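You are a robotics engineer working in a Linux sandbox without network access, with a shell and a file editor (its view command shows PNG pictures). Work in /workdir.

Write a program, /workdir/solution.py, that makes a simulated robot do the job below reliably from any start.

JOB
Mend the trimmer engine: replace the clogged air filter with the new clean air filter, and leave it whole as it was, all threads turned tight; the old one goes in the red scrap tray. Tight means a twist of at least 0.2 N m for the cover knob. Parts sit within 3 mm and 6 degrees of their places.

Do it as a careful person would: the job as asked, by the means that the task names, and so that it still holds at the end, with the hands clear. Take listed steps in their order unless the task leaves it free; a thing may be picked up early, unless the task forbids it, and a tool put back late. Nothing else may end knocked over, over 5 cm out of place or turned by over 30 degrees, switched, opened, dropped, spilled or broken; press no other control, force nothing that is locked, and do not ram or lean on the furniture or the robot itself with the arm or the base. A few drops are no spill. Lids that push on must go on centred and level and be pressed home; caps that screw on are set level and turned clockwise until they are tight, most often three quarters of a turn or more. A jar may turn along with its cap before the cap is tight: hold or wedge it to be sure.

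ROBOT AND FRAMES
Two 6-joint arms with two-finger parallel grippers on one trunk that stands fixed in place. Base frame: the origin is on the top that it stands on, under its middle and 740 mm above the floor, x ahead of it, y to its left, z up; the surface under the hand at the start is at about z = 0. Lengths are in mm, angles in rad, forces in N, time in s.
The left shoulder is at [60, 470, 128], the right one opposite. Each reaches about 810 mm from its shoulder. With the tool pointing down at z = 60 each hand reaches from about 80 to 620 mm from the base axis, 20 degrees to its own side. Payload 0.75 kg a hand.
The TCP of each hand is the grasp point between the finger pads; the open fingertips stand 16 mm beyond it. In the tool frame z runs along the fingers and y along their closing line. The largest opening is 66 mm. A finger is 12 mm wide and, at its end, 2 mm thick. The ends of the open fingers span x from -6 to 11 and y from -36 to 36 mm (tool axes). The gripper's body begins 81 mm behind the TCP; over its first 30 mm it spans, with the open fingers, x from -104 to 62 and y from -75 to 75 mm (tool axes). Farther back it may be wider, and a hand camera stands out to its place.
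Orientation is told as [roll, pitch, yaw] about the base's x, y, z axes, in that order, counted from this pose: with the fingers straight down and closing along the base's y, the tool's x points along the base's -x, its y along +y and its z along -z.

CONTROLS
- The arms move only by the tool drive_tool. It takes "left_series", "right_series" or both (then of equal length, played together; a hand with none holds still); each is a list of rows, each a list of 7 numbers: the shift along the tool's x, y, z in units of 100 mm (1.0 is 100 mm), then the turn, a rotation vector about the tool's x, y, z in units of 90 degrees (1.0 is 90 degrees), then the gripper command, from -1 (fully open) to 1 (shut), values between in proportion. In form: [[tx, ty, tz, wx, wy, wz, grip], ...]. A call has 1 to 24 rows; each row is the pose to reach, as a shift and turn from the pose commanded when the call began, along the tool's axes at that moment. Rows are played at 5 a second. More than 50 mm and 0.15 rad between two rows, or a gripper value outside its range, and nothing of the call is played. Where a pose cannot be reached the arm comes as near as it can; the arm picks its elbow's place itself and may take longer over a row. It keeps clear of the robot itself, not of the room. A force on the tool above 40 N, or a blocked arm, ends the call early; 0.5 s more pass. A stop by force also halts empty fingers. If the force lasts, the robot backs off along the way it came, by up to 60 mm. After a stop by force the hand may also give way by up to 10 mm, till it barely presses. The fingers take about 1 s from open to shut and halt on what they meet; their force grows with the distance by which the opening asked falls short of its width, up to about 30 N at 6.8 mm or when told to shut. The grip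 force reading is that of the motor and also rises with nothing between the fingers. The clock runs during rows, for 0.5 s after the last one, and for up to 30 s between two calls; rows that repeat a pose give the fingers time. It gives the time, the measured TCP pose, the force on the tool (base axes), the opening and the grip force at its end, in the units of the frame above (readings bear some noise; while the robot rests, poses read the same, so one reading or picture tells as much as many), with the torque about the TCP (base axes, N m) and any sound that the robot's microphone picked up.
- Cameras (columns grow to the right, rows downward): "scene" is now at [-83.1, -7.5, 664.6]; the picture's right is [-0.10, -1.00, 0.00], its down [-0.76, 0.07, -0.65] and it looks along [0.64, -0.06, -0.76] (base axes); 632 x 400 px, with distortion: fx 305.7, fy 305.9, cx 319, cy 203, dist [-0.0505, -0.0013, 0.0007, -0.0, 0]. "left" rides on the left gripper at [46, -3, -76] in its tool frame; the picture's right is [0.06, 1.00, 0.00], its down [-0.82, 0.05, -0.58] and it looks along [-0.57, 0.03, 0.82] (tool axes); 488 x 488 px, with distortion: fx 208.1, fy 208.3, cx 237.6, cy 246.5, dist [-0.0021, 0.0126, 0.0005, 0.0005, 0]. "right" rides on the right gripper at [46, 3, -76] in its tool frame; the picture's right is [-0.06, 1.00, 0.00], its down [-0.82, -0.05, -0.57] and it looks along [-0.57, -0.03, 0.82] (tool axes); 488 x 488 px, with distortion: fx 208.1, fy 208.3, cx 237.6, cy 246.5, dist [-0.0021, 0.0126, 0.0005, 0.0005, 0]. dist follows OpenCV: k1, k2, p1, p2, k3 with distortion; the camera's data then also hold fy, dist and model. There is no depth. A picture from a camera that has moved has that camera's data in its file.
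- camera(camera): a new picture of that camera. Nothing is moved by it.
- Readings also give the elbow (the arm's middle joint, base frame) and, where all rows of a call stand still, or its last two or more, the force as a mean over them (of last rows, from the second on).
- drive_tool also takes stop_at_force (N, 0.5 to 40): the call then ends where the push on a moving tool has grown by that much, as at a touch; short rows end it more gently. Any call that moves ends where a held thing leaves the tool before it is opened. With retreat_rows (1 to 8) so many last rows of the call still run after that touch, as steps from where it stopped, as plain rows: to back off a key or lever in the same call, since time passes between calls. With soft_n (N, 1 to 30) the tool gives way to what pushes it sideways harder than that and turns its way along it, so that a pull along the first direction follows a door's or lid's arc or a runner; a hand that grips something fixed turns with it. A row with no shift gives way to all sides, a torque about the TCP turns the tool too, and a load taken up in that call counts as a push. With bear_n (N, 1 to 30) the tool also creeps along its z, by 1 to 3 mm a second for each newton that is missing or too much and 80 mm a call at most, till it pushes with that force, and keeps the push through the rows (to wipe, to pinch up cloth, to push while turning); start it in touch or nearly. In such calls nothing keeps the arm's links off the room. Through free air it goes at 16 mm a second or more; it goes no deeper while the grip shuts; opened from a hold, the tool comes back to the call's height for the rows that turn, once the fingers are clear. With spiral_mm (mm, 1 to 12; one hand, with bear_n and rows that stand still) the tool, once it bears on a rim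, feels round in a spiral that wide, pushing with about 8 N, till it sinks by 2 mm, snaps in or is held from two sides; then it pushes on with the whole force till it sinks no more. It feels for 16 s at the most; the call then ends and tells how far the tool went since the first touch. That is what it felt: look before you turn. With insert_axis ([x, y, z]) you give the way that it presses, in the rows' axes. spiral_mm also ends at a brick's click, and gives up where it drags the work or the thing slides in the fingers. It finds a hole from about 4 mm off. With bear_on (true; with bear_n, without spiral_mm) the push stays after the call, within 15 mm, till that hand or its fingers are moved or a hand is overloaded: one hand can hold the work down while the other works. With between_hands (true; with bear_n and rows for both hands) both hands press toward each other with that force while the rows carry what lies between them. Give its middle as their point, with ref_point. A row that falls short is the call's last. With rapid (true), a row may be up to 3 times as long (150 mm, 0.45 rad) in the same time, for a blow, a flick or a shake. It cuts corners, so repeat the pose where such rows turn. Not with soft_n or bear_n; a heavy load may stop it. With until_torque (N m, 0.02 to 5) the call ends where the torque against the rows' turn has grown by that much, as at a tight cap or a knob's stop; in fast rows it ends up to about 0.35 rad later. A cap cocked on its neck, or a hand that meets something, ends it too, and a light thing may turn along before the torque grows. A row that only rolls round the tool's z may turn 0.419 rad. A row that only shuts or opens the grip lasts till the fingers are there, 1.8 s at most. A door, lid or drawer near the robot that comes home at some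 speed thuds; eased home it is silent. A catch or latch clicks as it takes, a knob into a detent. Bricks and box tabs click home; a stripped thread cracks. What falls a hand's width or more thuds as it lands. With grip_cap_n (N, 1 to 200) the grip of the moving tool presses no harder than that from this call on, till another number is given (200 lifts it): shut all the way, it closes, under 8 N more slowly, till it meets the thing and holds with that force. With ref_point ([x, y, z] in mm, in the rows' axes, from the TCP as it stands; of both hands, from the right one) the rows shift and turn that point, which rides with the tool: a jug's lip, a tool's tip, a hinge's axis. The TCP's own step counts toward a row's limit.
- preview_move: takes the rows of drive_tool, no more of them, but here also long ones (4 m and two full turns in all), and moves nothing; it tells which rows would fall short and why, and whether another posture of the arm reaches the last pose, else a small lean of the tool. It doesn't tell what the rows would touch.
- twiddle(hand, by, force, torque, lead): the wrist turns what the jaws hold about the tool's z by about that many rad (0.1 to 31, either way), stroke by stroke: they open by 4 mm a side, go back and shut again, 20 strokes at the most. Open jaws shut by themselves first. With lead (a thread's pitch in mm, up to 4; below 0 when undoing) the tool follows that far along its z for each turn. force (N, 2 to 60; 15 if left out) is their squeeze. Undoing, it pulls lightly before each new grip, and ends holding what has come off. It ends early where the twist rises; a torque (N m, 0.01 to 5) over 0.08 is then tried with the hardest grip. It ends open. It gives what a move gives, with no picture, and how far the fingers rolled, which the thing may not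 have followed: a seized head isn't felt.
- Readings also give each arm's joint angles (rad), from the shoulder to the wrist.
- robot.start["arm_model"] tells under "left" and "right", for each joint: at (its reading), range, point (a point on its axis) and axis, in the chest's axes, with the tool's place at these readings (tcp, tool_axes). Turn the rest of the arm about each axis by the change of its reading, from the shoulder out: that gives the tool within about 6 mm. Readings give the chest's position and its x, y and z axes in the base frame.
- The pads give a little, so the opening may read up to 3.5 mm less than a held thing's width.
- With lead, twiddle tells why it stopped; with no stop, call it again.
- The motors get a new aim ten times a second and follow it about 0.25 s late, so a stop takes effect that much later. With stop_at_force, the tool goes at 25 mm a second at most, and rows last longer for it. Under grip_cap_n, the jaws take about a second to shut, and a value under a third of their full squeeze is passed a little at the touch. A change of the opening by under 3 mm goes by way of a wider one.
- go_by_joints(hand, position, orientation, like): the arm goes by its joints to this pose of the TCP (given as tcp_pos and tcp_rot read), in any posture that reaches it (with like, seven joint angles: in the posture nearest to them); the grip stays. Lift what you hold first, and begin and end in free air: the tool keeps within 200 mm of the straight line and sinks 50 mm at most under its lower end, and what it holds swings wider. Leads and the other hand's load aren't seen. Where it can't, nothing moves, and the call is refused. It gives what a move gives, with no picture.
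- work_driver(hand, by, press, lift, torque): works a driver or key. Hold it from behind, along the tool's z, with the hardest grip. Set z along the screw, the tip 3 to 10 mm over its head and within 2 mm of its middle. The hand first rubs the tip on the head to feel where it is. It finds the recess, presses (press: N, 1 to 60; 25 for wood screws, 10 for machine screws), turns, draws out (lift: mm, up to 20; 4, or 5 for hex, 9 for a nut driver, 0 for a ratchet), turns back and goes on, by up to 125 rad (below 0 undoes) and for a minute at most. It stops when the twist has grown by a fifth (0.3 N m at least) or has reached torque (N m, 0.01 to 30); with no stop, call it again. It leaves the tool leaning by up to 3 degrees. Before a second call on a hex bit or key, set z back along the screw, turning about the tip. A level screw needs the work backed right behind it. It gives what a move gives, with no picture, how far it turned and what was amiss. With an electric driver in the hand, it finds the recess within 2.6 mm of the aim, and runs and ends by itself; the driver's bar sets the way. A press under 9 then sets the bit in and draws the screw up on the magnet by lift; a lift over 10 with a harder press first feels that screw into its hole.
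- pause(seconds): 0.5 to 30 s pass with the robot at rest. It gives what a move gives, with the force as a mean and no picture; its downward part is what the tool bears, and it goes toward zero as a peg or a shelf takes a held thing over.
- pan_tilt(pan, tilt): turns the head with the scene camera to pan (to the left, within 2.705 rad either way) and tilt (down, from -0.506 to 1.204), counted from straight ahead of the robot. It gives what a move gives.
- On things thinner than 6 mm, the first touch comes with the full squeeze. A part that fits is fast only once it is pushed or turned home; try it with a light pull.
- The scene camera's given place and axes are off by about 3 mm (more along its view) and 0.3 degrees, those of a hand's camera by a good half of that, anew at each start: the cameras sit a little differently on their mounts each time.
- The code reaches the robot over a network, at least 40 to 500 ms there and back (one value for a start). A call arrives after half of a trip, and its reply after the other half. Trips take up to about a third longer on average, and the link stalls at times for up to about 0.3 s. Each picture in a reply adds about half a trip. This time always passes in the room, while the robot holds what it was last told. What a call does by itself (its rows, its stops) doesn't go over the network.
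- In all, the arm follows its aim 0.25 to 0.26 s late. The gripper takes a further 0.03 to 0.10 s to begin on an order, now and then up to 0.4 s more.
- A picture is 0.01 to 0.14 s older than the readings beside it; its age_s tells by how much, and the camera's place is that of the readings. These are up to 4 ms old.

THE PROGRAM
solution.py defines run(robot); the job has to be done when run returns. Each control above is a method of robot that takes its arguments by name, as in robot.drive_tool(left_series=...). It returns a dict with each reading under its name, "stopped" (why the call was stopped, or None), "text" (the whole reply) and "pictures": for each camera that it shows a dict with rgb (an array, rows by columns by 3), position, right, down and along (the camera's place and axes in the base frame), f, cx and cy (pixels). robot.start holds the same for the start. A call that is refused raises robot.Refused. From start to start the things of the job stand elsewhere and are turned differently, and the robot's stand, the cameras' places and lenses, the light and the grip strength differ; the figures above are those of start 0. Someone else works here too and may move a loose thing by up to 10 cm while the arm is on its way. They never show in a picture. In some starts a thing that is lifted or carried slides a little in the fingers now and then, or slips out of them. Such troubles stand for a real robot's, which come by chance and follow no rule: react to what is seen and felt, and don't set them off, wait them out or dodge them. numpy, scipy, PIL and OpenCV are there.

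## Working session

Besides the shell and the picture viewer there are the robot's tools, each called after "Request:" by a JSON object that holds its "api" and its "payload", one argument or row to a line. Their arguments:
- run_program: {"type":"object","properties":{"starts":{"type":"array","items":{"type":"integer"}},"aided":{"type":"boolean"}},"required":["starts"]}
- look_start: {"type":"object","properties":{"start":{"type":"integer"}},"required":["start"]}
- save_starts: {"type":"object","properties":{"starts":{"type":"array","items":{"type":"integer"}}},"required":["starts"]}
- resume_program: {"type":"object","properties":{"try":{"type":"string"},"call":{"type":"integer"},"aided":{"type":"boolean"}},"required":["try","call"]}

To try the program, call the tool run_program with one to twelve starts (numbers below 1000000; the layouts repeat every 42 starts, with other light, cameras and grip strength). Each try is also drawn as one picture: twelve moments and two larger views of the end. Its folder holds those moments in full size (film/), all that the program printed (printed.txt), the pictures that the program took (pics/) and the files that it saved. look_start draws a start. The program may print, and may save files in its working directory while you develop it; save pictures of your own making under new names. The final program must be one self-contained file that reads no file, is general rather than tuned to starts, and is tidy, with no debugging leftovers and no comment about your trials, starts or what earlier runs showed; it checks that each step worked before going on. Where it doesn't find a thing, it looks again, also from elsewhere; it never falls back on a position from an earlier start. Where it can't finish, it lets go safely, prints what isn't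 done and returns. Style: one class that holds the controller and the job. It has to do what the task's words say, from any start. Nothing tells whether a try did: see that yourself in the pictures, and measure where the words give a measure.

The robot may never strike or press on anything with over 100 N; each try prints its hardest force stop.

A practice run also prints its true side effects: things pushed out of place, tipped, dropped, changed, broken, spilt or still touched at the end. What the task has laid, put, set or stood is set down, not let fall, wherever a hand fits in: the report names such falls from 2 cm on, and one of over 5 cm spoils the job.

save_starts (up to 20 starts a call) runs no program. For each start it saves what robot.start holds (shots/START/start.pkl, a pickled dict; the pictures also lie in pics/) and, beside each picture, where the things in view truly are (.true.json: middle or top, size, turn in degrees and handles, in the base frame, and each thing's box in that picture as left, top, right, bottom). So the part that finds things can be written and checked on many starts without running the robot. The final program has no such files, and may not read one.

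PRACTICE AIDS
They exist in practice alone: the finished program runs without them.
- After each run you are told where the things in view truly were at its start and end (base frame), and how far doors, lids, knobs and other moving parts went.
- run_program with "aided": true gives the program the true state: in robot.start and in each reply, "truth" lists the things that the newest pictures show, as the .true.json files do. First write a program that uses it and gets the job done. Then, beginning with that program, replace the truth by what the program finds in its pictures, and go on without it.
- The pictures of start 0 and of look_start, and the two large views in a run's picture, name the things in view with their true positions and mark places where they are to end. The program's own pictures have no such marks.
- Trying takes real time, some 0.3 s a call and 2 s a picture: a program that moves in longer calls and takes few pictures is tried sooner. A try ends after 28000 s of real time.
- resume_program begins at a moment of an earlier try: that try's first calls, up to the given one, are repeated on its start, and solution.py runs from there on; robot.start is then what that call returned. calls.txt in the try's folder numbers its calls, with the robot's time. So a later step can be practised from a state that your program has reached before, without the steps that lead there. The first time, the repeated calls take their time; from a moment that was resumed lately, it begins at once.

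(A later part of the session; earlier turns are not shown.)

```bash
cd /workdir; sed -n 380,740p src/d_job.py; cat src/x1.py src/z_debug.py
```

```text
        points = lattice((70, -370, 5), (490, 370, 5), 20)
        points = points[near(points)]
        points = points[gaps(points[:, None], self.obstacles(name)) > max(np.hypot(*part.half), 40) + 12]
        return np.array([upright(x, y, part.height, yaw) for x, y, _ in points for yaw in np.arange(16) * np.pi / 8])

    def ranges(self, points):
        return np.array([np.linalg.norm(points[:, :2] - self.shoulder[side][:2], axis=1) for side in SIDES])

    def ways(self, name, sides=SIDES, leans=LEANS):
        part = PARTS[name]
        return [(side, upright(yaw=yaw) @ grasp(part, lean)) for lean in leans for side in sides
                for yaw in np.arange(0, 6.28, min(part.period, np.pi))]

    def best_ways(self, name, frames):
        """The best few ways to hold a part at one of these poses, and how well each fits."""
        ways = self.ways(name)
        scores = self.rooms(name, ways, frames).max(1)
        best = np.argsort(-scores)[:min(6, np.sum(scores > 0))]
        return [ways[i] for i in best], scores[best, None]

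    def plan(self, name, goals, merit=1.0):
        """How to take a part on toward one of the goals: the hand, its hold, where to, and whether that is a goal.

        Where no hand has good room at both ends, the part goes by a stopover on the table.
        """
        if self.owner[name] in SIDES:
            ways, here = [(self.owner[name], inverse(self.within[name]))], np.array([[40.0]])
        else:
            ways, here = self.best_ways(name, self.frame(name)[None])
        if not ways:
            raise RuntimeError(f"no hand can get at the {PARTS[name].label}")
        targets, scores = goals, np.minimum(here, self.rooms(name, ways, goals)) * merit
        if scores.max() < 8:
            spots = self.free_spots(name, lambda points: self.ranges(points).max(0) < 660)
            first = np.minimum(here, self.rooms(name, ways, spots))
            spots, first = spots[first.max(0) > 0], first[:, first.max(0) > 0]
            onward, there = self.best_ways(name, goals)
            if len(spots) and onward:
                both = np.minimum(first, np.minimum(there, self.rooms(name, onward, spots)).max(0)) + first / 100
                if both.max() > max(1.5 * scores.max(), 0.5):
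                    targets, scores = spots, both
        if scores.max() <= 0:
            raise RuntimeError(f"there is no way to carry the {PARTS[name].label}")
        way, target = np.unravel_index(scores.argmax(), scores.shape)
        return *ways[way], targets[target], targets is goals

    # Handling

    def miss(self, side, goal, point=(0, 0, 12)):
        """How far a point of the tool is from where it would be at a goal: sideways, upward, and in turn."""
        tool = self.frame(side)
        error = carry(tool, point) - carry(goal, point)
        return np.hypot(*error[:2]), error[2], np.linalg.norm(twist_of(inverse(goal) @ tool)[3:])

    def home_in(self, side, name, hold, height, tolerance):
        """Brings the open hand to a height over its hold on a part, by sight."""
        guide = "engine" if self.owner[name] == "engine" else name
        for _ in range(6):
            self.move(side, raised(self.frame(name) @ hold, height, self.shoulder[side]))
            if guide not in self.look(side, guide):
                self.lost_sight(guide)
            level, up, angle = self.miss(side, raised(self.frame(name) @ hold, height, self.shoulder[side]))
            if level < tolerance and abs(up) < 2 * tolerance and angle < 0.02 * tolerance:
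                return
        if level > 2 * tolerance:
            raise RuntimeError(f"the hand doesn't come to rest over the {PARTS[name].label}")

    def lost_sight(self, name):
        if name in PARTS:
            self.owner[name] = None
        raise RuntimeError(f"the {PARTS[name].label if name in PARTS else name} isn't where it was")

    def reach_for(self, side, name, hold):
        """Brings the open fingers round a part."""
        part, guide = PARTS[name], "engine" if self.owner[name] == "engine" else name
        self.opening[side] = OPEN
        self.travel(side, raised(self.frame(name) @ hold, 75, self.shoulder[side]))
        self.doubt(guide, 2, 0.02)
        if guide not in self.look(side, guide):
            self.lost_sight(guide)
        self.opening[side] = part.width + 18
        self.home_in(side, name, hold, 28, 2.0)
        self.move(side, self.frame(name) @ hold, 5, stop_at_force=20)
        level, up, _ = self.miss(side, self.frame(name) @ hold)
        if level > 1.5 or abs(up) > 1.5:
            self.home_in(side, name, hold, 0, 1.2)

    def close_on(self, side, name):
        self.fingers(side, 0, PARTS[name].squeeze)
        if not self.grips(side, name):
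            self.fingers(side, OPEN)
            self.rise(side, 40)
            self.doubt("engine" if self.owner[name] == "engine" else name, 8, 0.2)
            raise RuntimeError(f"the fingers didn't close on the {PARTS[name].label}")

    def lift_off(self, side, name):
        """Lifts a gripped part clear of the table or the stud."""
        part, height = PARTS[name], 35
        if self.owner[name] == "engine":
            height = SEAT + STUD + 7 + part.height - self.frame(name)[2, 3]
            self.doubt("engine", 0.5, 0.005)
        self.hand_over(name, side)
        self.rise(side, height, 5)
        if name not in self.look(side):
            raise RuntimeError(f"the {part.label} sits oddly in the fingers")

    def let_go(self, side, name, owner):
        """Opens the fingers on a part that is borne, and draws back from it."""
        if owner == "engine":
            self.hand_over(name, "engine")
        else:
            self.suppose(name, self.frame(name), 3, 3, 0.05)
        self.fingers(side, PARTS[name].width + 18)
        self.rise(side, 30)

    def set_down(self, name, spot):
        """Lowers the held part on to a spot till it is borne, lets go and sees that it stands there."""
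        side = self.owner[name]
        self.travel(side, raised(spot @ inverse(self.within[name]), 35, self.shoulder[side]))
        self.look(side)
        goal = spot @ inverse(self.within[name])
        self.move(side, upright(z=14) @ goal, 6)
        for depth in (10, 16, 22):
            if self.move(side, upright(z=-depth) @ goal, 2, stop_at_force=7) and self.miss(side, goal)[1] < 9:
                break
        if self.miss(side, goal)[1] > 9:
            self.rise(side, 30)
            raise RuntimeError(f"something is in the way of the {PARTS[name].label}")
        self.let_go(side, name, "table")
        self.suppose(name, upright(*self.frame(name)[:2, 3], spot[2, 3], heading(self.frame(name))), 3, 2, 0.08)
        if name not in self.look(side, name):
            self.lost_sight(name)

    def fetch(self, name, goals, merit=1.0):
        """Gets a part into a hand that can take it to one of the goals, and gives that goal."""
        for _ in range(3):
            if self.owner[name] is None:
                self.search(name)
            side, hold, target, final = self.plan(name, goals, merit)
            if self.owner[name] != side:
                self.reach_for(side, name, hold)
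                self.close_on(side, name)
                self.lift_off(side, name)
            if final:
                return target
            self.set_down(name, target)
        raise RuntimeError(f"the {PARTS[name].label} doesn't get to a hand that can place it")

    def lay_aside(self, name):
        """Sets a part down near the engine, outside the strip that both arms reach."""
        if self.owner[name] != "table":
            stud = self.frame("engine")[:2, 3]
            spots = self.free_spots(name, lambda points: (self.ranges(points).max(0) > 730) & (self.ranges(points).min(0) > 220)
                                    & (np.linalg.norm(points[:, :2] - stud, axis=1) < 330) & (points[:, 0] > 140))
            self.set_down(name, self.fetch(name, spots, 1 - np.linalg.norm(spots[:, :2, 3] - stud, axis=1) / 1000))

    def scrap(self):
        """Sets the clogged filter down in the red tray."""
        places = [upright(z=TRAY_FLOOR + PARTS["old"].height, yaw=step * np.pi / 4) for step in range(8)]
        place = inverse(self.frame("tray")) @ self.fetch("old", self.frame("tray") @ np.array(places))
        side = self.owner["old"]
        self.travel(side, raised(self.frame("tray") @ place @ inverse(self.within["old"]), 130, self.shoulder[side]))
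        self.doubt("tray", 3, 0.03)
        if "tray" not in self.look(side, "tray"):
            self.lost_sight("tray")
        self.set_down("old", self.frame("tray") @ place)
        if np.abs((inverse(self.frame("tray")) @ self.frame("old"))[:2, 3]).max() > 25:
            raise RuntimeError("the clogged filter isn't in the middle of the tray")

    def thread_on(self, name, yaw, rest):
        """Lowers the held part over the stud till it is borne, no more than rest over its seat."""
        side, part = self.owner[name], PARTS[name]
        shoulder, seat = self.shoulder[side], upright(z=part.seat, yaw=yaw)
        clear = STUD + part.height - part.seat

        def goal(height, aside=(0, 0)):
            return self.frame("engine") @ upright(*aside, height) @ seat @ inverse(self.within[name])

        def state():
            if not {"engine", name} <= self.look(side):
                raise RuntimeError(f"the engine or the {part.label} isn't to be seen")
            mouth = carry(inverse(self.frame("engine")) @ self.frame(name), (0, 0, STUD - part.seat - part.entry))
            return mouth[:2], mouth[2] - STUD + part.entry

        self.travel(side, raised(goal(0), clear + 22, shoulder))
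        self.doubt("engine", 1, 0.01)
        state()
        for aside in ((0, 0), (0, 0), (1.2, 0), (-1.2, 0), (0, 1.2), (0, -1.2)):
            if self.frame(name)[2, 3] - part.height > SEAT + STUD + 8:
                self.move(side, raised(goal(0), clear + 8, shoulder), 6)
                state()
            for height in (7, 5, 4, 3, 2.5, 2, 2):
                self.move(side, goal(part.entry + height, aside), 4)
                offset, _ = state()
                if np.linalg.norm(offset - aside) < 0.6:
                    break
            if part.entry > rest + 10:
                self.move(side, goal(part.entry - 8, aside), 1.5, stop_at_force=8)
                if state()[1] < part.entry - 3:
                    aside = (0, 0)
                else:
                    self.rise(side, 8)
                    continue
            for _ in range(3):
                self.move(side, goal(-5, aside), 2, stop_at_force=8)
                self.doubt("engine", 0.3, 0.003)
                if state()[1] < rest:
                    return
            self.move(side, goal(part.entry + 8), 5)
        raise RuntimeError(f"the {part.label} doesn't go on to the stud")

    def fit(self, name):
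        """Puts the filter or the cover on the engine and sees that it is seated."""
        part = PARTS[name]
        seats = np.array([upright(z=part.seat, yaw=yaw) for yaw in np.arange(0, 6.28, part.period)])
        seat = inverse(self.frame("engine")) @ self.fetch(name, self.frame("engine") @ seats)
        side = self.owner[name]
        self.thread_on(name, heading(seat), 2.0)
        self.let_go(side, name, "engine")
        seen = self.look(side, name)
        error = twist_of(inverse(seat) @ self.within[name])
        if name not in seen or np.linalg.norm(error[:3]) > 2.5 or np.linalg.norm(error[3:]) > 0.07:
            raise RuntimeError(f"the {part.label} isn't seated")

    # The knob

    def stroke(self):
        """The hand for the knob, its lean, and the yaws on the engine between which it can turn."""
        engine, part = self.frame("engine"), PARTS["knob"]
        for lean, side in product(LEANS, SIDES):
            shoulder = self.shoulder[side]
            middle = np.arctan2(*(engine[:3, 3] - shoulder)[1::-1]) - heading(engine) - np.pi / 2
            yaws = middle + np.linspace(-SWIVEL, SWIVEL, 55)
            tools = np.array([engine @ upright(z=part.seat, yaw=yaw) @ grasp(part, lean) for yaw in yaws])
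            free = within_reach(tools, shoulder, 20) & (clearance(tools, shoulder, self.obstacles(), PALM) > 3)
            run = max(np.split(np.arange(55), np.flatnonzero(~free)), key=len)[1:]
            if len(run) > 17:
                return side, lean, yaws[run[0]], yaws[run[-1]]
        raise RuntimeError("no hand can turn the knob")

    def spin(self, side, angle, step=0.4, **options):
        """Turns the hand about the stud, counterclockwise from above, and tells whether it was stopped."""
        tool, engine = self.frame(side), self.frame("engine")
        if tool[2, 2] < -0.99:
            count = int(abs(angle) / step) + 1
            self.slack[side][5] += angle * -np.sign(self.chain[side].axes[5] @ self.chain[side].tool[:3, 2])
            return self.play(side, [np.r_[np.zeros(5), -angle * (i + 1) / count] for i in range(count)], **options)
        count = int(abs(angle) / min(step, 0.12)) + 1
        return self.drive(side, [engine @ upright(yaw=angle * (i + 1) / count) @ inverse(engine) @ tool
                                 for i in range(count)], **options)

    def knob_is_loose(self, side):
        """Pulls lightly on the gripped knob, and tells whether it follows."""
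        start = self.frame(side)
        for height in (3.5, 7):
            self.move(side, upright(z=height) @ start, 2, loaded=True)
            if self.frame(side)[2, 3] - start[2, 3] < 0.45 * height:
                return False
        return True

    def centre_on_knob(self, side, lean, yaw):
        """Sets the open fingers round the knob again, and gives its height over its seat."""
        part = PARTS["knob"]
        self.doubt("engine", 0.7, 0.007)
        self.look(side, "knob")
        self.within["knob"] = upright(z=self.within["knob"][2, 3])
        hold = upright(yaw=yaw) @ grasp(part, lean)
        level, up, angle = self.miss(side, self.frame("knob") @ hold)
        if level > 1.2 or abs(up) > 1.5 or angle > 0.04:
            self.move(side, self.frame("knob") @ hold, 5)
        return self.within["knob"][2, 3] - part.seat

    def undo_knob(self):
        if self.owner["knob"] != "engine":
            return
        side, lean, low, high = self.stroke()
        part = PARTS["knob"]
        self.reach_for(side, "knob", upright(yaw=low) @ grasp(part, lean))
        for _ in range(int(80 / (high - low))):
            self.centre_on_knob(side, lean, low)
            self.close_on(side, "knob")
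            self.spin(side, high - low)
            bottom = self.frame(side)
            if self.knob_is_loose(side):
                self.within["knob"] = inverse(self.frame("engine")) @ self.frame(side) @ inverse(grasp(part, lean))
                return self.lift_off(side, "knob")
            self.fingers(side, part.width + 18)
            self.spin(side, low - high)
        raise RuntimeError("the knob doesn't come off")

    def start_knob(self):
        """Sets the knob on the stud and turns it till the thread holds it."""
        side, lean, low, high = self.stroke()
        part = PARTS["knob"]
        goals = self.frame("engine") @ np.array([upright(z=part.seat, yaw=step * np.pi / 8) for step in range(16)])
        self.fetch("knob", goals)
        side = self.owner["knob"]
        hold = inverse(self.within["knob"])
        self.thread_on("knob", high + heading(grasp(part) @ DOWN) - heading(hold @ DOWN), 9.5)
        self.spin(side, low - high, until_torque=0.2)
        if self.knob_is_loose(side):
            self.rise(side, 10)
            raise RuntimeError("the knob's thread hasn't caught")
        self.owner["knob"], self.within["knob"] = "engine", upright(z=part.seat + 6)
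        self.fingers(side, part.width + 18)

    def tighten_knob(self):
        raise RuntimeError("not written")

    # The whole job

    def take_stock(self):
        self.survey()
        self.search("new")

    def recover(self):
        """Gets the hands clear after a step has failed."""
        for side in SIDES:
            if not self.resting[side]:
                if not self.held(side):
                    self.fingers(side, OPEN)
                self.rise(side, 40)

    def steps(self):
        return [("find the things", self.take_stock),
                ("undo the knob", self.undo_knob),
                ("lay the knob aside", lambda: self.lay_aside("knob")),
                ("lay the cover aside", lambda: self.lay_aside("cover")),
                ("put the clogged filter in the red tray", self.scrap),
                ("fit the clean filter", lambda: self.fit("new")),
                ("fit the cover", lambda: self.fit("cover")),
                ("start the knob on its thread", self.start_knob),
                ("tighten the knob", self.tighten_knob)]

    def mend(self):
        steps = self.steps()
        for index, (title, step) in enumerate(steps):
            for _ in range(3):
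                try:
                    step()
                    break
                except (RuntimeError, self.robot.Refused) as trouble:
                    print(f"Trouble at '{title}': {trouble}")
                    self.recover()
            else:
                print("Not done: " + "; ".join(title for title, _ in steps[index:]))
                break
        for side in SIDES:
            self.rest(side)


def run(robot):
    Mechanic(robot).mend()


def tighten_knob(self):
    side, lean, low, high = self.stroke()
    part = PARTS["knob"]
    for _ in range(14):
        self.spin(side, high - low)
        height = self.centre_on_knob(side, lean, high)
        self.close_on(side, "knob")
        if self.spin(side, low - high, *((0.4,) if height > 1.5 else (0.23,)), until_torque=0.12):
            break
        self.fingers(side, part.width + 18)
    self.look(side, "knob")
    for i in range(24):
        if self.readings["left_joint angles"][6] < -2.7:
            break
        self.spin(side, -0.05)
        if i % 3 == 2:
            self.look(side, "knob")
        if abs(self.readings["left_moment"][2]) > 0.9:
            break
    self.fingers(side, part.width + 18)
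    self.rise(side, 30)
    self.look(side, "knob")
Debug.tighten_knob = tighten_knob


import pickle, time, traceback
np.set_printoptions(precision=1, suppress=True, linewidth=200)


class Debug(Mechanic):
    VERBOSE = 1

    def __init__(self, robot):
        self.n, self.log, self.traces, self.truth, self.depth = 0, [], [], {}, 0
        super().__init__(robot)

    def call(self, control, **arguments):
        out = super().call(control, **arguments)
        self.n += 1
        self.log.append((self.n, control, arguments, {k: v for k, v in out.items() if k not in ("pictures", "arm_model")}))
        if control == "camera":
            self.truth = {t["name"]: t for t in out.get("truth", [])}
        extra = [l for l in out["text"].split("\n") if l and not l.startswith(("right", "chest", "head", "left", "time", "truth"))]
        if control != "camera" and (extra or out["stopped"]):
            print("    !", self.n, [e[:130] for e in extra] or out["stopped"][:130])
        return out

    def drive(self, side, tools, **options):
        stopped = super().drive(side, tools, **options)
        if self.VERBOSE:
            e = self.frame(side)[:3, 3] - tools[-1][:3, 3]
            a = np.degrees(twist_of(inverse(tools[-1]) @ self.frame(side))[3:])
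            r = self.readings
            print(f"    d{self.n} t{r['time']:.0f} {side[0]} to", tools[-1][:3, 3].round(0), "err", e, a, "F", r[side + "_wrist_force"], "w", r[side + "_width"], "n", len(tools), "STOP" if stopped else "")
        return stopped

    def spin(self, side, angle, *a, **options):
        stopped = super().spin(side, angle, *a, **options)
        r = self.readings
        print(f"    s{self.n} t{r['time']:.0f} spin {angle:.2f} F", r[side + "_wrist_force"], "M", r[side + "_moment"], "w", r[side + "_width"], "j6", r[side + "_joint angles"][6], "STOP" if stopped else "")
        return stopped

    def trace(self, side, name, picture, mask, prior, spread, fit):
        model = self.engine_model() if name == "engine" else None
        self.traces.append(dict(n=self.n, side=side, name=name, mask=np.packbits(mask), prior=prior, spread=spread, fit=tuple(fit), model=model and tuple(model), owner=self.owner.get(name)))
        t = twist_of(inverse(prior) @ fit.frame)
        print(f"    p{self.n} {name}/{self.owner.get(name, '')} sup {fit.support:.2f} n {fit.count} strain {strain(prior, fit.frame, spread):.0f}", t[:3], np.degrees(t[3:]))

    def look(self, side, *names):
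        seen = super().look(side, *names)
        out = []
        for name in seen:
            if name in PARTS and self.owner[name] != "table":
                f = inverse(self.frame("engine")) @ self.frame(name)
                if np.hypot(*f[:2, 3]) < 15:
                    out += [name, f[:3, 3] - PARTS[name].seat * EZ, np.degrees(twist_of(upright(yaw=-heading(f)) @ f)[3:5]), "yaw %.1f" % np.degrees(heading(f))]
                if self.owner[name] in SIDES:
                    w = self.within[name]
                    out += ["inhand", w[:3, 3], np.degrees(w[:2, 2])]
        for key, t in self.truth.items():
            for name, tag in (("knob", "cover knob"), ("cover", "filter cover"), ("old", "clogged air filter"), ("new", "clean air filter")):
                if key == tag and name in seen:
                    out += ["T", name, t["centre"], t["yaw"], t.get("tilt"), "est", carry(self.frame(name), (0, 0, -PARTS[name].height / 2))]
            if key == "trimmer engine" and "engine" in seen:
                out += ["TE", t["centre"][:2], t["yaw"]]
        if out:
            print("      =", *out)
        return seen


def _announce(method):
    def wrapper(self, *a, **k):
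        print(f"[{method.__name__} {' '.join(x for x in a if isinstance(x, str))}] n={self.n} t={self.readings['time']:.0f}")
        t0 = time.process_time()
        out = method(self, *a, **k)
        if method.__name__ in ("plan", "stroke"):
            print("   ->", [(x if not isinstance(x, np.ndarray) else (x[:3, 3].round().tolist(), round(np.degrees(heading(x))), x[:2, 2].round(2).tolist())) for x in out], "%.1fs" % (time.process_time() - t0))
        return out
    return wrapper


for _name in "survey visit plan stroke reach_for lift_off set_down thread_on undo_knob start_knob tighten_knob search recover".split():
    setattr(Debug, _name, _announce(getattr(Mechanic, _name)))


def run(robot):
    m = Debug(robot)
    try:
        m.mend()
    finally:
        print("END t", m.readings["time"], "calls", m.n, "offsets", (1000 * m.state[:6]).round(), m.state[6:9], (1000 * m.state[9:15]).round(), m.state[15:18])
        pickle.dump(dict(log=m.log, traces=m.traces, mount=m.mount), open("log.pkl", "wb"))
```

```bash
cd /workdir; ls runs runs/014_start6; grep -n "" runs/014_start6/printed.txt | sed -n '1,400p' | cut -c1-220 | grep -n -A200 "thread_on new" | head -150
```

```text
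runs:
002_start1
005_start0
006_start0
007_start0
008_start0
009_start0
010_start0
011_start6
012_start10
012_start20
012_start28
012_start39
013_start0
014_start0
014_start6

runs/014_start6:
calls.txt
film
film.png
log.pkl
pics
printed.txt
solution.py
196:196:[thread_on new] n=140 t=268
197-197:    d142 t275 l to [254.  22. 236.] err [ 2.  -1.6 -7.9] [-1.4 -0.6 -0.4] F [7.3, -16.3, 5.2] w 44.4 n 21 
198-198:    p143 new/left sup 0.79 n 190 strain 18 [ 0.   0.3 -6.3] [-0.1  0.4  0.1]
199-199:    p143 engine/ sup 0.88 n 168 strain 4 [-3.1 -1.5 -2.5] [-0.4  0.6  0. ]
200-200:      = new [ 3.4  2.9 59.3] [-1.  -0.4] yaw -179.6 inhand [1.4 0.4 9.6] [ 2.2 -0.8] TE [241.0, -29.0] -96.0 T new [250.0, 20.0, 211.0] -96.0 2 est [255.2  19.9 209.6]
201-201:    d144 t277 l to [254.  23. 228.] err [-1.3 -0.5  0.3] [ 0.1 -0.1  0.3] F [7.1, -16.8, 5.3] w 44.4 n 1 
202-202:    p145 new/left sup 0.80 n 191 strain 0 [-0.  -0.1 -0.2] [-0.   0.7 -0.3]
203-203:    p145 engine/ sup 0.89 n 159 strain 1 [ 0.1  0.2 -0. ] [-0.  -0.  -0.1]
204-204:      = new [ 0.6 -1.4 57.1] [-0.2  0.8] yaw 179.5 inhand [1.3 0.4 9.8] [ 2.2 -0.1] TE [241.0, -29.0] -96.0 T new [246.0, 23.0, 209.0] -97.0 3 est [251.2  22.8 207.5]
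205-205:    d146 t279 l to [254.  23. 227.] err [1.  1.9 4.6] [ 0.4 -0.7  0.2] F [-4.9, 12.5, -6.0] w 44.4 n 1 
206-206:    p147 new/left sup 0.80 n 191 strain 0 [-0. -0. -0.] [ 0. -0.  0.]
207-207:    p147 engine/ sup 0.88 n 160 strain 1 [ 0.3 -0.3 -0.2] [-0.1 -0.1 -0.1]
208-208:      = new [-2.   1.  60.7] [-0.7  0.3] yaw 179.9 inhand [1.3 0.4 9.8] [ 2.2 -0.1] TE [241.0, -29.0] -96.0 T new [249.0, 26.0, 212.0] -96.0 3 est [254.   25.3 211. ]
209-209:    d148 t282 l to [254.  23. 225.] err [ 1.5  0.6 -1. ] [ 0.1 -0.5 -0.4] F [-1.2, 2.2, 1.2] w 44.4 n 2 
210-210:    p149 new/left sup 0.80 n 191 strain 0 [ 0.  0. -0.] [-0.   0.1 -0. ]
211-211:    p149 engine/ sup 0.85 n 152 strain 11 [0.6 0.5 1.3] [ 0.1 -0.2  0.1]
212-212:      = new [-0.8  1.3 52.4] [-0.5  0.1] yaw -179.7 inhand [1.3 0.4 9.8] [2.2 0. ] TE [241.0, -29.0] -96.0 T new [248.0, 24.0, 203.0] -96.0 3 est [254.1  24.2 202.7]
213-213:    d150 t284 l to [254.  23. 224.] err [-0.8  0.4 -3.2] [-0.7  0.3 -0.1] F [-6.5, 12.9, -6.0] w 44.4 n 1 
214-214:    p151 new/left sup 0.80 n 191 strain 0 [0. 0. 0.] [ 0. -0.  0.]
215-215:    p151 engine/ sup 0.89 n 146 strain 4 [-0.5  0.5 -0.4] [0.1 0.1 0. ]
216-216:      = new [-0.3 -1.  50.1] [ 0.3 -0.7] yaw -179.9 inhand [1.3 0.4 9.8] [ 2.2 -0. ] TE [241.0, -29.0] -96.0 T new [246.0, 24.0, 202.0] -96.0 4 est [251.7  24.1 200.4]
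217-217:    d152 t286 l to [254.  23. 223.] err [-1.4 -0.5 -2.9] [-0.2  0.5  0.5] F [5.5, -13.5, 8.1] w 44.4 n 1 
218-218:    p153 new/left sup 0.80 n 190 strain 0 [ 0. -0. -0.] [ 0.  -0.4  0.1]
219-219:    p153 engine/ sup 0.89 n 145 strain 3 [-0.3 -0.4 -0.4] [-0.1  0.1 -0.1]
220-220:      = new [ 0.6 -1.3 49.3] [ 0.5 -0.6] yaw 179.6 inhand [1.3 0.4 9.8] [ 2.2 -0.4] TE [241.0, -29.0] -96.0 T new [246.0, 23.0, 201.0] -97.0 4 est [251.2  23.2 199.7]
221-221:    d154 t288 l to [254.  23. 223.] err [ 1.3 -0.7 -4.7] [-0.4  0.  -0.4] F [7.1, -14.9, 4.7] w 44.4 n 1 
222-222:    p155 new/left sup 0.80 n 190 strain 0 [-0.  0.  0.] [-0.  -0.   0.1]
223-223:    p155 engine/ sup 0.87 n 149 strain 0 [-0.1  0.  -0.1] [-0.1  0.  -0. ]
224-224:      = new [ 0.5  1.4 46.9] [-0.  -0.4] yaw -179.5 inhand [1.3 0.4 9.8] [ 2.2 -0.4] TE [241.0, -29.0] -96.0 T new [248.0, 23.0, 199.0] -96.0 3 est [254.   23.  197.2]
225-225:    d156 t290 l to [254.  23. 222.] err [ 0.1  0.7 -1.6] [-0.3  0.2 -0.2] F [6.8, -13.6, 2.6] w 44.4 n 2 
226-226:    p157 new/left sup 0.81 n 190 strain 0 [0. 0. 0.] [-0.  -0.1 -0.1]
227-227:    p157 engine/ sup 0.87 n 149 strain 1 [ 0.3 -0.1 -0.2] [-0. -0.  0.]
228-228:      = new [-0.8  0.  49.5] [ 0.2 -0.4] yaw -179.9 inhand [1.3 0.4 9.8] [ 2.2 -0.5] TE [241.0, -29.0] -96.0 T new [247.0, 25.0, 201.0] -96.0 4 est [252.8  24.4 199.8]
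229-229:    d158 t292 l to [254.  23. 222.] err [-0.6  0.2 -0.7] [-0.2  0.2  0.2] F [3.8, -8.5, 0.7] w 44.4 n 1 
230-230:    p159 new/left sup 0.80 n 190 strain 0 [-0. -0. -0.] [ 0.  -0.   0.1]
231-231:    p159 engine/ sup 0.86 n 152 strain 2 [-0.3 -0.3 -0.4] [-0.1  0.1  0.1]
232-232:      = new [-0.2 -0.6 50.4] [ 0.2 -0.2] yaw 179.9 inhand [1.3 0.4 9.8] [ 2.2 -0.5] TE [241.0, -29.0] -96.0 T new [247.0, 24.0, 202.0] -97.0 3 est [252.1  23.8 200.7]
233-233:    ! 160 ["stopped in row 3 (left hand): the force on the tool changed by as much as was asked; the commanded pose now lies on the row's line"]
234-234:    d160 t294 l to [254.  23. 212.] err [-0.1  0.4  8.3] [ 0.2 -0.   0.3] F [-1.5, 2.6, -3.0] w 44.4 n 7 STOP
235-235:    p161 new/left sup 0.80 n 190 strain 0 [-0.  0.  0.] [ 0.   0.2 -0.1]
236-236:    p161 engine/ sup 0.88 n 153 strain 0 [0.2 0.  0. ] [-0. -0. -0.]
237-237:      = new [-0.4 -0.2 49.3] [-0.   0.5] yaw 179.6 inhand [1.3 0.4 9.8] [ 2.2 -0.3] TE [241.0, -29.0] -96.0 T new [247.0, 24.0, 201.0] -97.0 3 est [252.6  23.8 199.6]
238-238:    d162 t296 l to [254.  23. 228.] err [ 0.4  1.2 -7.3] [-0.3 -0.1 -0.1] F [-2.2, 5.2, -5.7] w 44.4 n 1 
239-239:    d163 t298 l to [254.  23. 227.] err [-0.3  2.2  8. ] [ 0.7 -0.3  0.2] F [-5.1, 12.4, -6.3] w 44.4 n 2 
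240-240:    p164 new/left sup 0.81 n 190 strain 0 [0. 0. 0.] [-0.  -0.1  0. ]
241-241:    p164 engine/ sup 0.88 n 160 strain 0 [ 0.1 -0.2 -0. ] [-0. -0.  0.]
242-242:      = new [-2.  -0.4 64. ] [-0.4  0.6] yaw 179.9 inhand [1.3 0.4 9.8] [ 2.2 -0.4] TE [241.0, -29.0] -96.0 T new [247.0, 26.0, 215.0] -97.0 3 est [252.6  25.4 214.3]
243-243:    d165 t300 l to [254.  23. 225.] err [ 0.6 -0.5  0.4] [ 0.1 -0.2  0.1] F [0.5, -1.5, 3.5] w 44.4 n 3 
244-244:    p166 new/left sup 0.80 n 191 strain 0 [-0.  0. -0.] [-0.   0.5 -0.2]
245-245:    p166 engine/ sup 0.89 n 158 strain 0 [ 0.1 -0.1  0.2] [-0. -0. -0.]
246-246:      = new [ 0.5  0.7 54.3] [-0.2  0.5] yaw 179.7 inhand [1.3 0.4 9.8] [2.2 0. ] TE [241.0, -29.0] -96.0 T new [248.0, 23.0, 206.0] -97.0 3 est [253.4  22.8 204.6]
247-247:    d167 t302 l to [254.  23. 224.] err [ 1.2  1.1 -0.4] [-0.3 -0.1 -0.3] F [-5.6, 12.8, -6.8] w 44.4 n 1 
248-248:    p168 new/left sup 0.80 n 190 strain 0 [ 0. -0. -0.] [-0.  -0.1  0. ]
249-249:    p168 engine/ sup 0.88 n 152 strain 1 [-0.1 -0.2 -0.2] [-0.  0. -0.]
250-250:      = new [-1.2  1.2 52.6] [-0.1 -0.4] yaw -179.7 inhand [1.3 0.4 9.8] [ 2.2 -0. ] TE [241.0, -29.0] -96.0 T new [249.0, 25.0, 204.0] -96.0 3 est [254.   24.7 203. ]
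251-251:    d169 t304 l to [254.  23. 223.] err [ 0.2  0.1 -3. ] [-0.4  0.1 -0.2] F [7.5, -13.4, 4.5] w 44.4 n 1 
252-252:    p170 new/left sup 0.81 n 191 strain 0 [-0. -0.  0.] [ 0.  -0.1  0. ]
253-253:    p170 engine/ sup 0.88 n 147 strain 0 [-0.1  0.1 -0.1] [-0.  0.  0.]
254-254:      = new [-0.1  0.2 49. ] [ 0.1 -0.5] yaw -179.8 inhand [1.3 0.4 9.8] [ 2.2 -0.1] TE [241.0, -29.0] -96.0 T new [247.0, 24.0, 201.0] -96.0 3 est [252.9  23.7 199.4]
255-255:    d171 t307 l to [254.  23. 212.] err [ 0.8 -0.9 -1. ] [-0.2  0.  -0. ] F [8.6, -14.8, 4.8] w 44.4 n 6 
256-256:    p172 new/left sup 0.80 n 191 strain 0 [0. 0. 0.] [-0.  -0.2  0.1]
257-257:    p172 engine/ sup 0.86 n 135 strain 1 [ 0.2 -0.1  0.3] [-0. -0. -0.]
258-258:      = new [ 0.8  0.9 39.9] [-0.  -0.3] yaw -179.9 inhand [1.3 0.4 9.8] [ 2.2 -0.3] TE [241.0, -29.0] -96.0 T new [248.0, 22.0, 191.0] -96.0 3 est [253.6  22.7 190.2]
259-259:    d174 t314 l to [254.  23. 166.] err [0.2 0.8 3.8] [ 0.3 -0.2  0.2] F [7.1, -12.7, 5.4] w 44.4 n 23 
260-260:    p175 new/left sup 0.80 n 189 strain 0 [0.1 0.2 0.3] [-0.7 -0.5  0.3]
261-261:    p175 engine/ sup 0.80 n 106 strain 2 [ 0.2 -0.5  0.1] [-0.1 -0.  -0.2]
262-262:      = new [-0.9  0.2 -1. ] [-0.9 -0.3] yaw -179.8 inhand [1.5 0.5 9.6] [ 2.9 -0.9] TE [241.0, -29.0] -96.0 T new [248.0, 24.0, 151.0] -97.0 2 est [253.   24.3 149.3]
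263-263:    d177 t319 l to [253.  24. 198.] err [-0.9  1.3 -0.1] [-0.2  0.1 -0.1] F [-3.1, 7.4, -4.1] w 62.6 n 3 
264-264:    p178 engine/ sup 0.82 n 182 strain 0 [-0.1  0.1  0. ] [-0.   0.1  0. ]
265-265:    p178 new/engine sup 0.79 n 196 strain 3 [-0.4 -0.6 -2. ] [-2.1 -0.6  0.2]
266-266:      = new [-0.6  0.9 -3. ] [-3.  -0.9] yaw -179.6 TE [241.0, -29.0] -96.0 T new [249.0, 24.0, 149.0] -96.0 0 est [254.1  23.9 147.4]
267-267:Trouble at 'fit the clean filter': the clean filter isn't seated
268-268:[recover ] n=178 t=319
269-269:    d180 t323 l to [252.  25. 238.] err [-0.6  0.9  2.9] [ 0.6 -0.1 -0.3] F [-5.2, 11.3, -7.0] w 65.7 n 4 
270-270:[plan new] n=180 t=323
271-271:   -> ['left', ([0.0, 0.0, 4.0], 0, [0.0, 0.0]), ([253.0, 23.0, 161.0], 84, [0.0, 0.0]), True] 0.0s
272-272:[reach_for left new] n=180 t=323
273-273:    d181 t324 l to [253.  24. 237.] err [-1.1 -1.7 -0.9] [-0.  -0.   0.1] F [6.1, -12.8, 5.1] w 65.7 n 1 
274-274:    p182 engine/ sup 0.84 n 253 strain 2 [ 0.3 -0.6  0.4] [-0.2 -0.1  0.1]
275-275:      = TE [241.0, -29.0] -96.0
276-276:    d183 t326 l to [253.  24. 190.] err [-1.4 -1.7 -2.7] [-0.6  0.2  0.3] F [5.8, -14.6, 3.5] w 62.6 n 3 
277-277:    p184 engine/ sup 0.76 n 175 strain 2 [0.4 0.1 0.4] [ 0.1  0.  -0.2]
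278-278:      = TE [241.0, -29.0] -96.0
279-279:    d185 t329 l to [253.  24. 162.] err [ 0.2  0.7 -0.1] [ 0.5 -0.2 -0.1] F [4.6, -10.3, 0.5] w 62.6 n 6 
280-280:[lift_off left new] n=186 t=331
281-281:    d187 t334 l to [253.  24. 220.] err [-1.2  3.1  0.6] [-0.1  0.1  0.1] F [-4.6, 8.5, -5.7] w 44.4 n 12 
282-282:    p188 new/left sup 0.77 n 190 strain 1 [ 0.6 -0.3 -0.3] [-0.7  1.3 -0.5]
283-283:    p188 engine/ sup 0.87 n 138 strain 2 [-0.2  0.6 -0.6] [0.  0.1 0. ]
284-284:      = new [-4.1 -0.8 55.5] [-3.7  0.3] yaw 179.7 inhand [-0.4  0.3  4.7] [0.7 0.5] TE [241.0, -29.0] -96.0 T new [247.0, 27.0, 208.0] -96.0 0 est [253.   27.2 205.8]
285:285:[thread_on new] n=188 t=334
286-286:    d189 t336 l to [252.  23. 237.] err [1.8 1.1 2.6] [ 0.2 -0.2 -0.3] F [-5.6, 11.9, -6.1] w 44.4 n 1 
287-287:    p190 new/left sup 0.77 n 190 strain 0 [ 0. -0. -0.] [-0.  0. -0.]
288-288:    p190 engine/ sup 0.87 n 161 strain 1 [-0.9  0.4 -0.6] [0.  0.1 0.3]
289-289:      = new [-0.7  1.4 74. ] [-0.2  0.3] yaw -180.0 inhand [-0.4  0.4  4.8] [0.7 0.5] TE [241.0, -29.0] -96.0 T new [248.0, 24.0, 226.0] -96.0 4 est [254.5  24.2 224.4]
290-290:    d191 t339 l to [253.  23. 223.] err [ 1.7 -1.  -4. ] [-0.1  0.1 -0.3] F [8.0, -16.3, 5.2] w 44.4 n 3 
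291-291:    p192 new/left sup 0.76 n 190 strain 0 [-0.  0.  0.] [-0.   0.1  0. ]
292-292:    p192 engine/ sup 0.87 n 146 strain 1 [0.5 0.1 0.2] [ 0.  -0.1 -0.1]
293-293:      = new [ 0.6  1.7 52.9] [ 0.1 -0.1] yaw -179.6 inhand [-0.4  0.4  4.8] [0.7 0.6] TE [241.0, -29.0] -96.0 T new [248.0, 23.0, 205.0] -95.0 4 est [254.6  22.9 203.2]
294-294:    d193 t341 l to [253.  23. 222.] err [ 0.1  1.3 -1.4] [-0.2  0.1 -0.2] F [2.4, -3.8, -2.6] w 44.4 n 1 
295-295:    p194 new/left sup 0.79 n 190 strain 0 [0. 0. 0.] [ 0.  -0.1  0. ]
296-296:    p194 engine/ sup 0.87 n 135 strain 1 [ 0.4  0.2 -0. ] [ 0.  -0.1 -0. ]
297-297:      = new [-1.5 -0.2 54.6] [ 0.2 -0.4] yaw -179.8 inhand [-0.4  0.4  4.7] [0.7 0.5] TE [241.0, -29.0] -96.0 T new [247.0, 25.0, 207.0] -96.0 4 est [253.   25.2 205. ]
298-298:    d195 t343 l to [253.  23. 220.] err [-1.  -1.8 -0.7] [ 0.  -0.5  0.1] F [4.3, -10.7, 3.2] w 44.4 n 1 
299-299:    p196 new/left sup 0.77 n 190 strain 0 [ 0. -0. -0.] [-0. -0. -0.]
300-300:    p196 engine/ sup 0.87 n 150 strain 0 [ 0.  -0.2 -0.1] [-0. -0. -0.]
301-301:      = new [ 1.8 -0.7 53.3] [-0.5 -0. ] yaw 179.8 inhand [-0.4  0.4  4.8] [0.7 0.5] TE [241.0, -29.0] -96.0 T new [246.0, 22.0, 205.0] -96.0 3 est [252.3  21.9 203.6]
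302-302:    d197 t345 l to [253.  23. 219.] err [-1.3  0.4  0.8] [-0.3  0.2  0.5] F [1.8, -3.9, -1.4] w 44.4 n 1 
303-303:    p198 new/left sup 0.77 n 190 strain 0 [0. 0. 0.] [-0.  -0.2  0.1]
304-304:    p198 engine/ sup 0.86 n 138 strain 1 [ 0.  -0.4 -0.1] [-0.   0.  -0.1]
305-305:      = new [-0.3 -1.2 53.8] [ 0.2 -0.5] yaw 179.6 inhand [-0.4  0.4  4.8] [0.7 0.4] TE [241.0, -29.0] -96.0 T new [246.0, 24.0, 206.0] -96.0 4 est [251.8  24.2 204.2]
306-306:    d199 t347 l to [253.  23. 218.] err [-0.2 -0.2 -1.6] [-0.1  0.1  0.3] F [7.3, -15.0, 5.2] w 44.4 n 1 
307-307:    p200 new/left sup 0.77 n 190 strain 0 [-0. -0. -0.] [ 0.  -0.1  0. ]
308-308:    p200 engine/ sup 0.86 n 140 strain 1 [-0.1 -0.4 -0. ] [-0.1  0.1 -0.1]
309-309:      = new [ 0.3 -0.  50.4] [ 0.1 -0.2] yaw 179.8 inhand [-0.4  0.4  4.8] [0.7 0.3] TE [241.0, -29.0] -96.0 T new [247.0, 23.0, 202.0] -96.0 4 est [252.9  23.4 200.7]
310-310:    d201 t350 l to [253.  23. 207.] err [ 1.8  0.5 -0. ] [-0.  -0.  -0.4] F [6.6, -15.0, 4.1] w 44.4 n 7 
311-311:    p202 new/left sup 0.76 n 190 strain 0 [-0. -0.  0.] [ 0.   0.2 -0. ]
312-312:    p202 engine/ sup 0.86 n 129 strain 1 [ 0.2 -0.1  0.1] [-0.   0.  -0.1]
313-313:      = new [-0.7  1.8 41. ] [-0.   0.1] yaw -179.7 inhand [-0.4  0.4  4.8] [0.7 0.4] TE [241.0, -29.0] -96.0 T new [249.0, 24.0, 193.0] -95.0 4 est [254.8  24.  191.3]
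314-314:    d204 t358 l to [253.  23. 161.] err [0.8 0.3 4.2] [ 0.3 -0.5  0.3] F [-0.2, -1.3, 3.6] w 44.4 n 23 
315-315:    p205 new/left sup 0.77 n 192 strain 0 [0.1 0.2 0.2] [-0.4 -0.8  0.6]
316-316:    p205 engine/ sup 0.80 n 103 strain 4 [ 0.5 -0.6  0.5] [-0.  -0.1 -0.2]
317-317:      = new [-0.8  0.9 -1. ] [-0.9 -0.6] yaw -179.6 inhand [-0.2  0.5  4.6] [ 1.  -0.4] TE [241.0, -29.0] -96.0 T new [248.0, 24.0, 151.0] -96.0 3 est [253.9  24.2 149.4]
318-318:    d207 t362 l to [253.  24. 194.] err [-0.1  1.1  0.8] [-0.1  0.1 -0.2] F [-4.7, 8.7, -4.8] w 62.5 n 4 
319-319:    p208 engine/ sup 0.80 n 179 strain 0 [-0.3 -0.1 -0. ] [-0. -0.  0.]
320-320:    p208 new/engine sup 0.80 n 198 strain 3 [-0.4 -0.  -2.4] [-2.4 -0.  -0.2]
321-321:      = new [-0.4  1.  -3.4] [-3.2 -0.6] yaw -179.9 TE [241.0, -29.0] -96.0 T new [249.0, 24.0, 149.0] -96.0 0 est [254.3  23.9 147. ]
322-322:Trouble at 'fit the clean filter': the clean filter isn't seated
323-323:[recover ] n=208 t=362
324-324:    d210 t367 l to [253.  25. 235.] err [0.2 1.  1.5] [ 0.  -0.1  0.2] F [-5.0, 12.6, -5.6] w 65.6 n 5 
325-325:[plan new] n=210 t=367
326-326:   -> ['left', ([0.0, 0.0, 4.0], 0, [0.0, 0.0]), ([253.0, 24.0, 161.0], 84, [0.0, 0.0]), True] 0.0s
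327-327:[reach_for left new] n=210 t=367
328-328:    d211 t368 l to [253.  24. 237.] err [ 0.9 -0.9 -3.6] [-0.7  0.3  0. ] F [6.4, -15.6, 5.8] w 65.6 n 1 
329-329:    p212 engine/ sup 0.86 n 249 strain 1 [ 0.3 -0.2 -0.1] [-0.1 -0.1  0.2]
330-330:      = TE [241.0, -29.0] -96.0
331-331:    d213 t371 l to [253.  24. 190.] err [-0.5 -1.3 -0.1] [0.1 0.1 0.2] F [6.3, -13.6, 4.3] w 62.2 n 3 
332-332:    p214 engine/ sup 0.78 n 178 strain 4 [0.4 0.5 1.2] [ 0.1 -0.1 -0.2]
333-333:      = TE [241.0, -29.0] -96.0
334-334:    d215 t373 l to [254.  24. 162.] err [0.4 1.5 1.3] [ 0.1 -0.4 -0.3] F [5.5, -13.0, 3.2] w 62.2 n 6 
335-335:    d216 t374 l to [254.  24. 162.] err [-0.   1.9  0.9] [ 0.2 -0.2 -0.3] F [-1.0, 1.4, -2.5] w 62.2 n 1 
336-336:    p217 engine/ sup 0.77 n 137 strain 2 [-0.3 -0.4 -0.4] [-0.1  0.2 -0.1]
337-337:      = TE [241.0, -29.0] -96.0
338-338:    d218 t376 l to [254.  24. 162.] err [-0.4  0.1  4.6] [ 0.3 -0.   0.2] F [-5.3, 10.6, -4.0] w 62.2 n 1 
339-339:    p219 engine/ sup 0.79 n 148 strain 1 [ 0.2 -0.   0. ] [ 0.   0.1 -0.1]
340-340:      = TE [241.0, -29.0] -96.0
341-341:    d220 t378 l to [254.  23. 162.] err [0.6 0.3 0.7] [ 0.  -0.1 -0.1] F [-0.4, -0.6, 2.9] w 62.2 n 1 
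342-342:    p221 engine/ sup 0.77 n 140 strain 2 [-0.  -0.4  0.1] [-0.1  0.  -0.1]
343-343:      = TE [241.0, -29.0] -96.0
344-344:[lift_off left new] n=222 t=381
345-345:    d223 t384 l to [254.  24. 219.] err [0.1 0.5 1.5] [-0.1 -0.1  0.3] F [-5.5, 12.0, -5.8] w 44.5 n 12 
```

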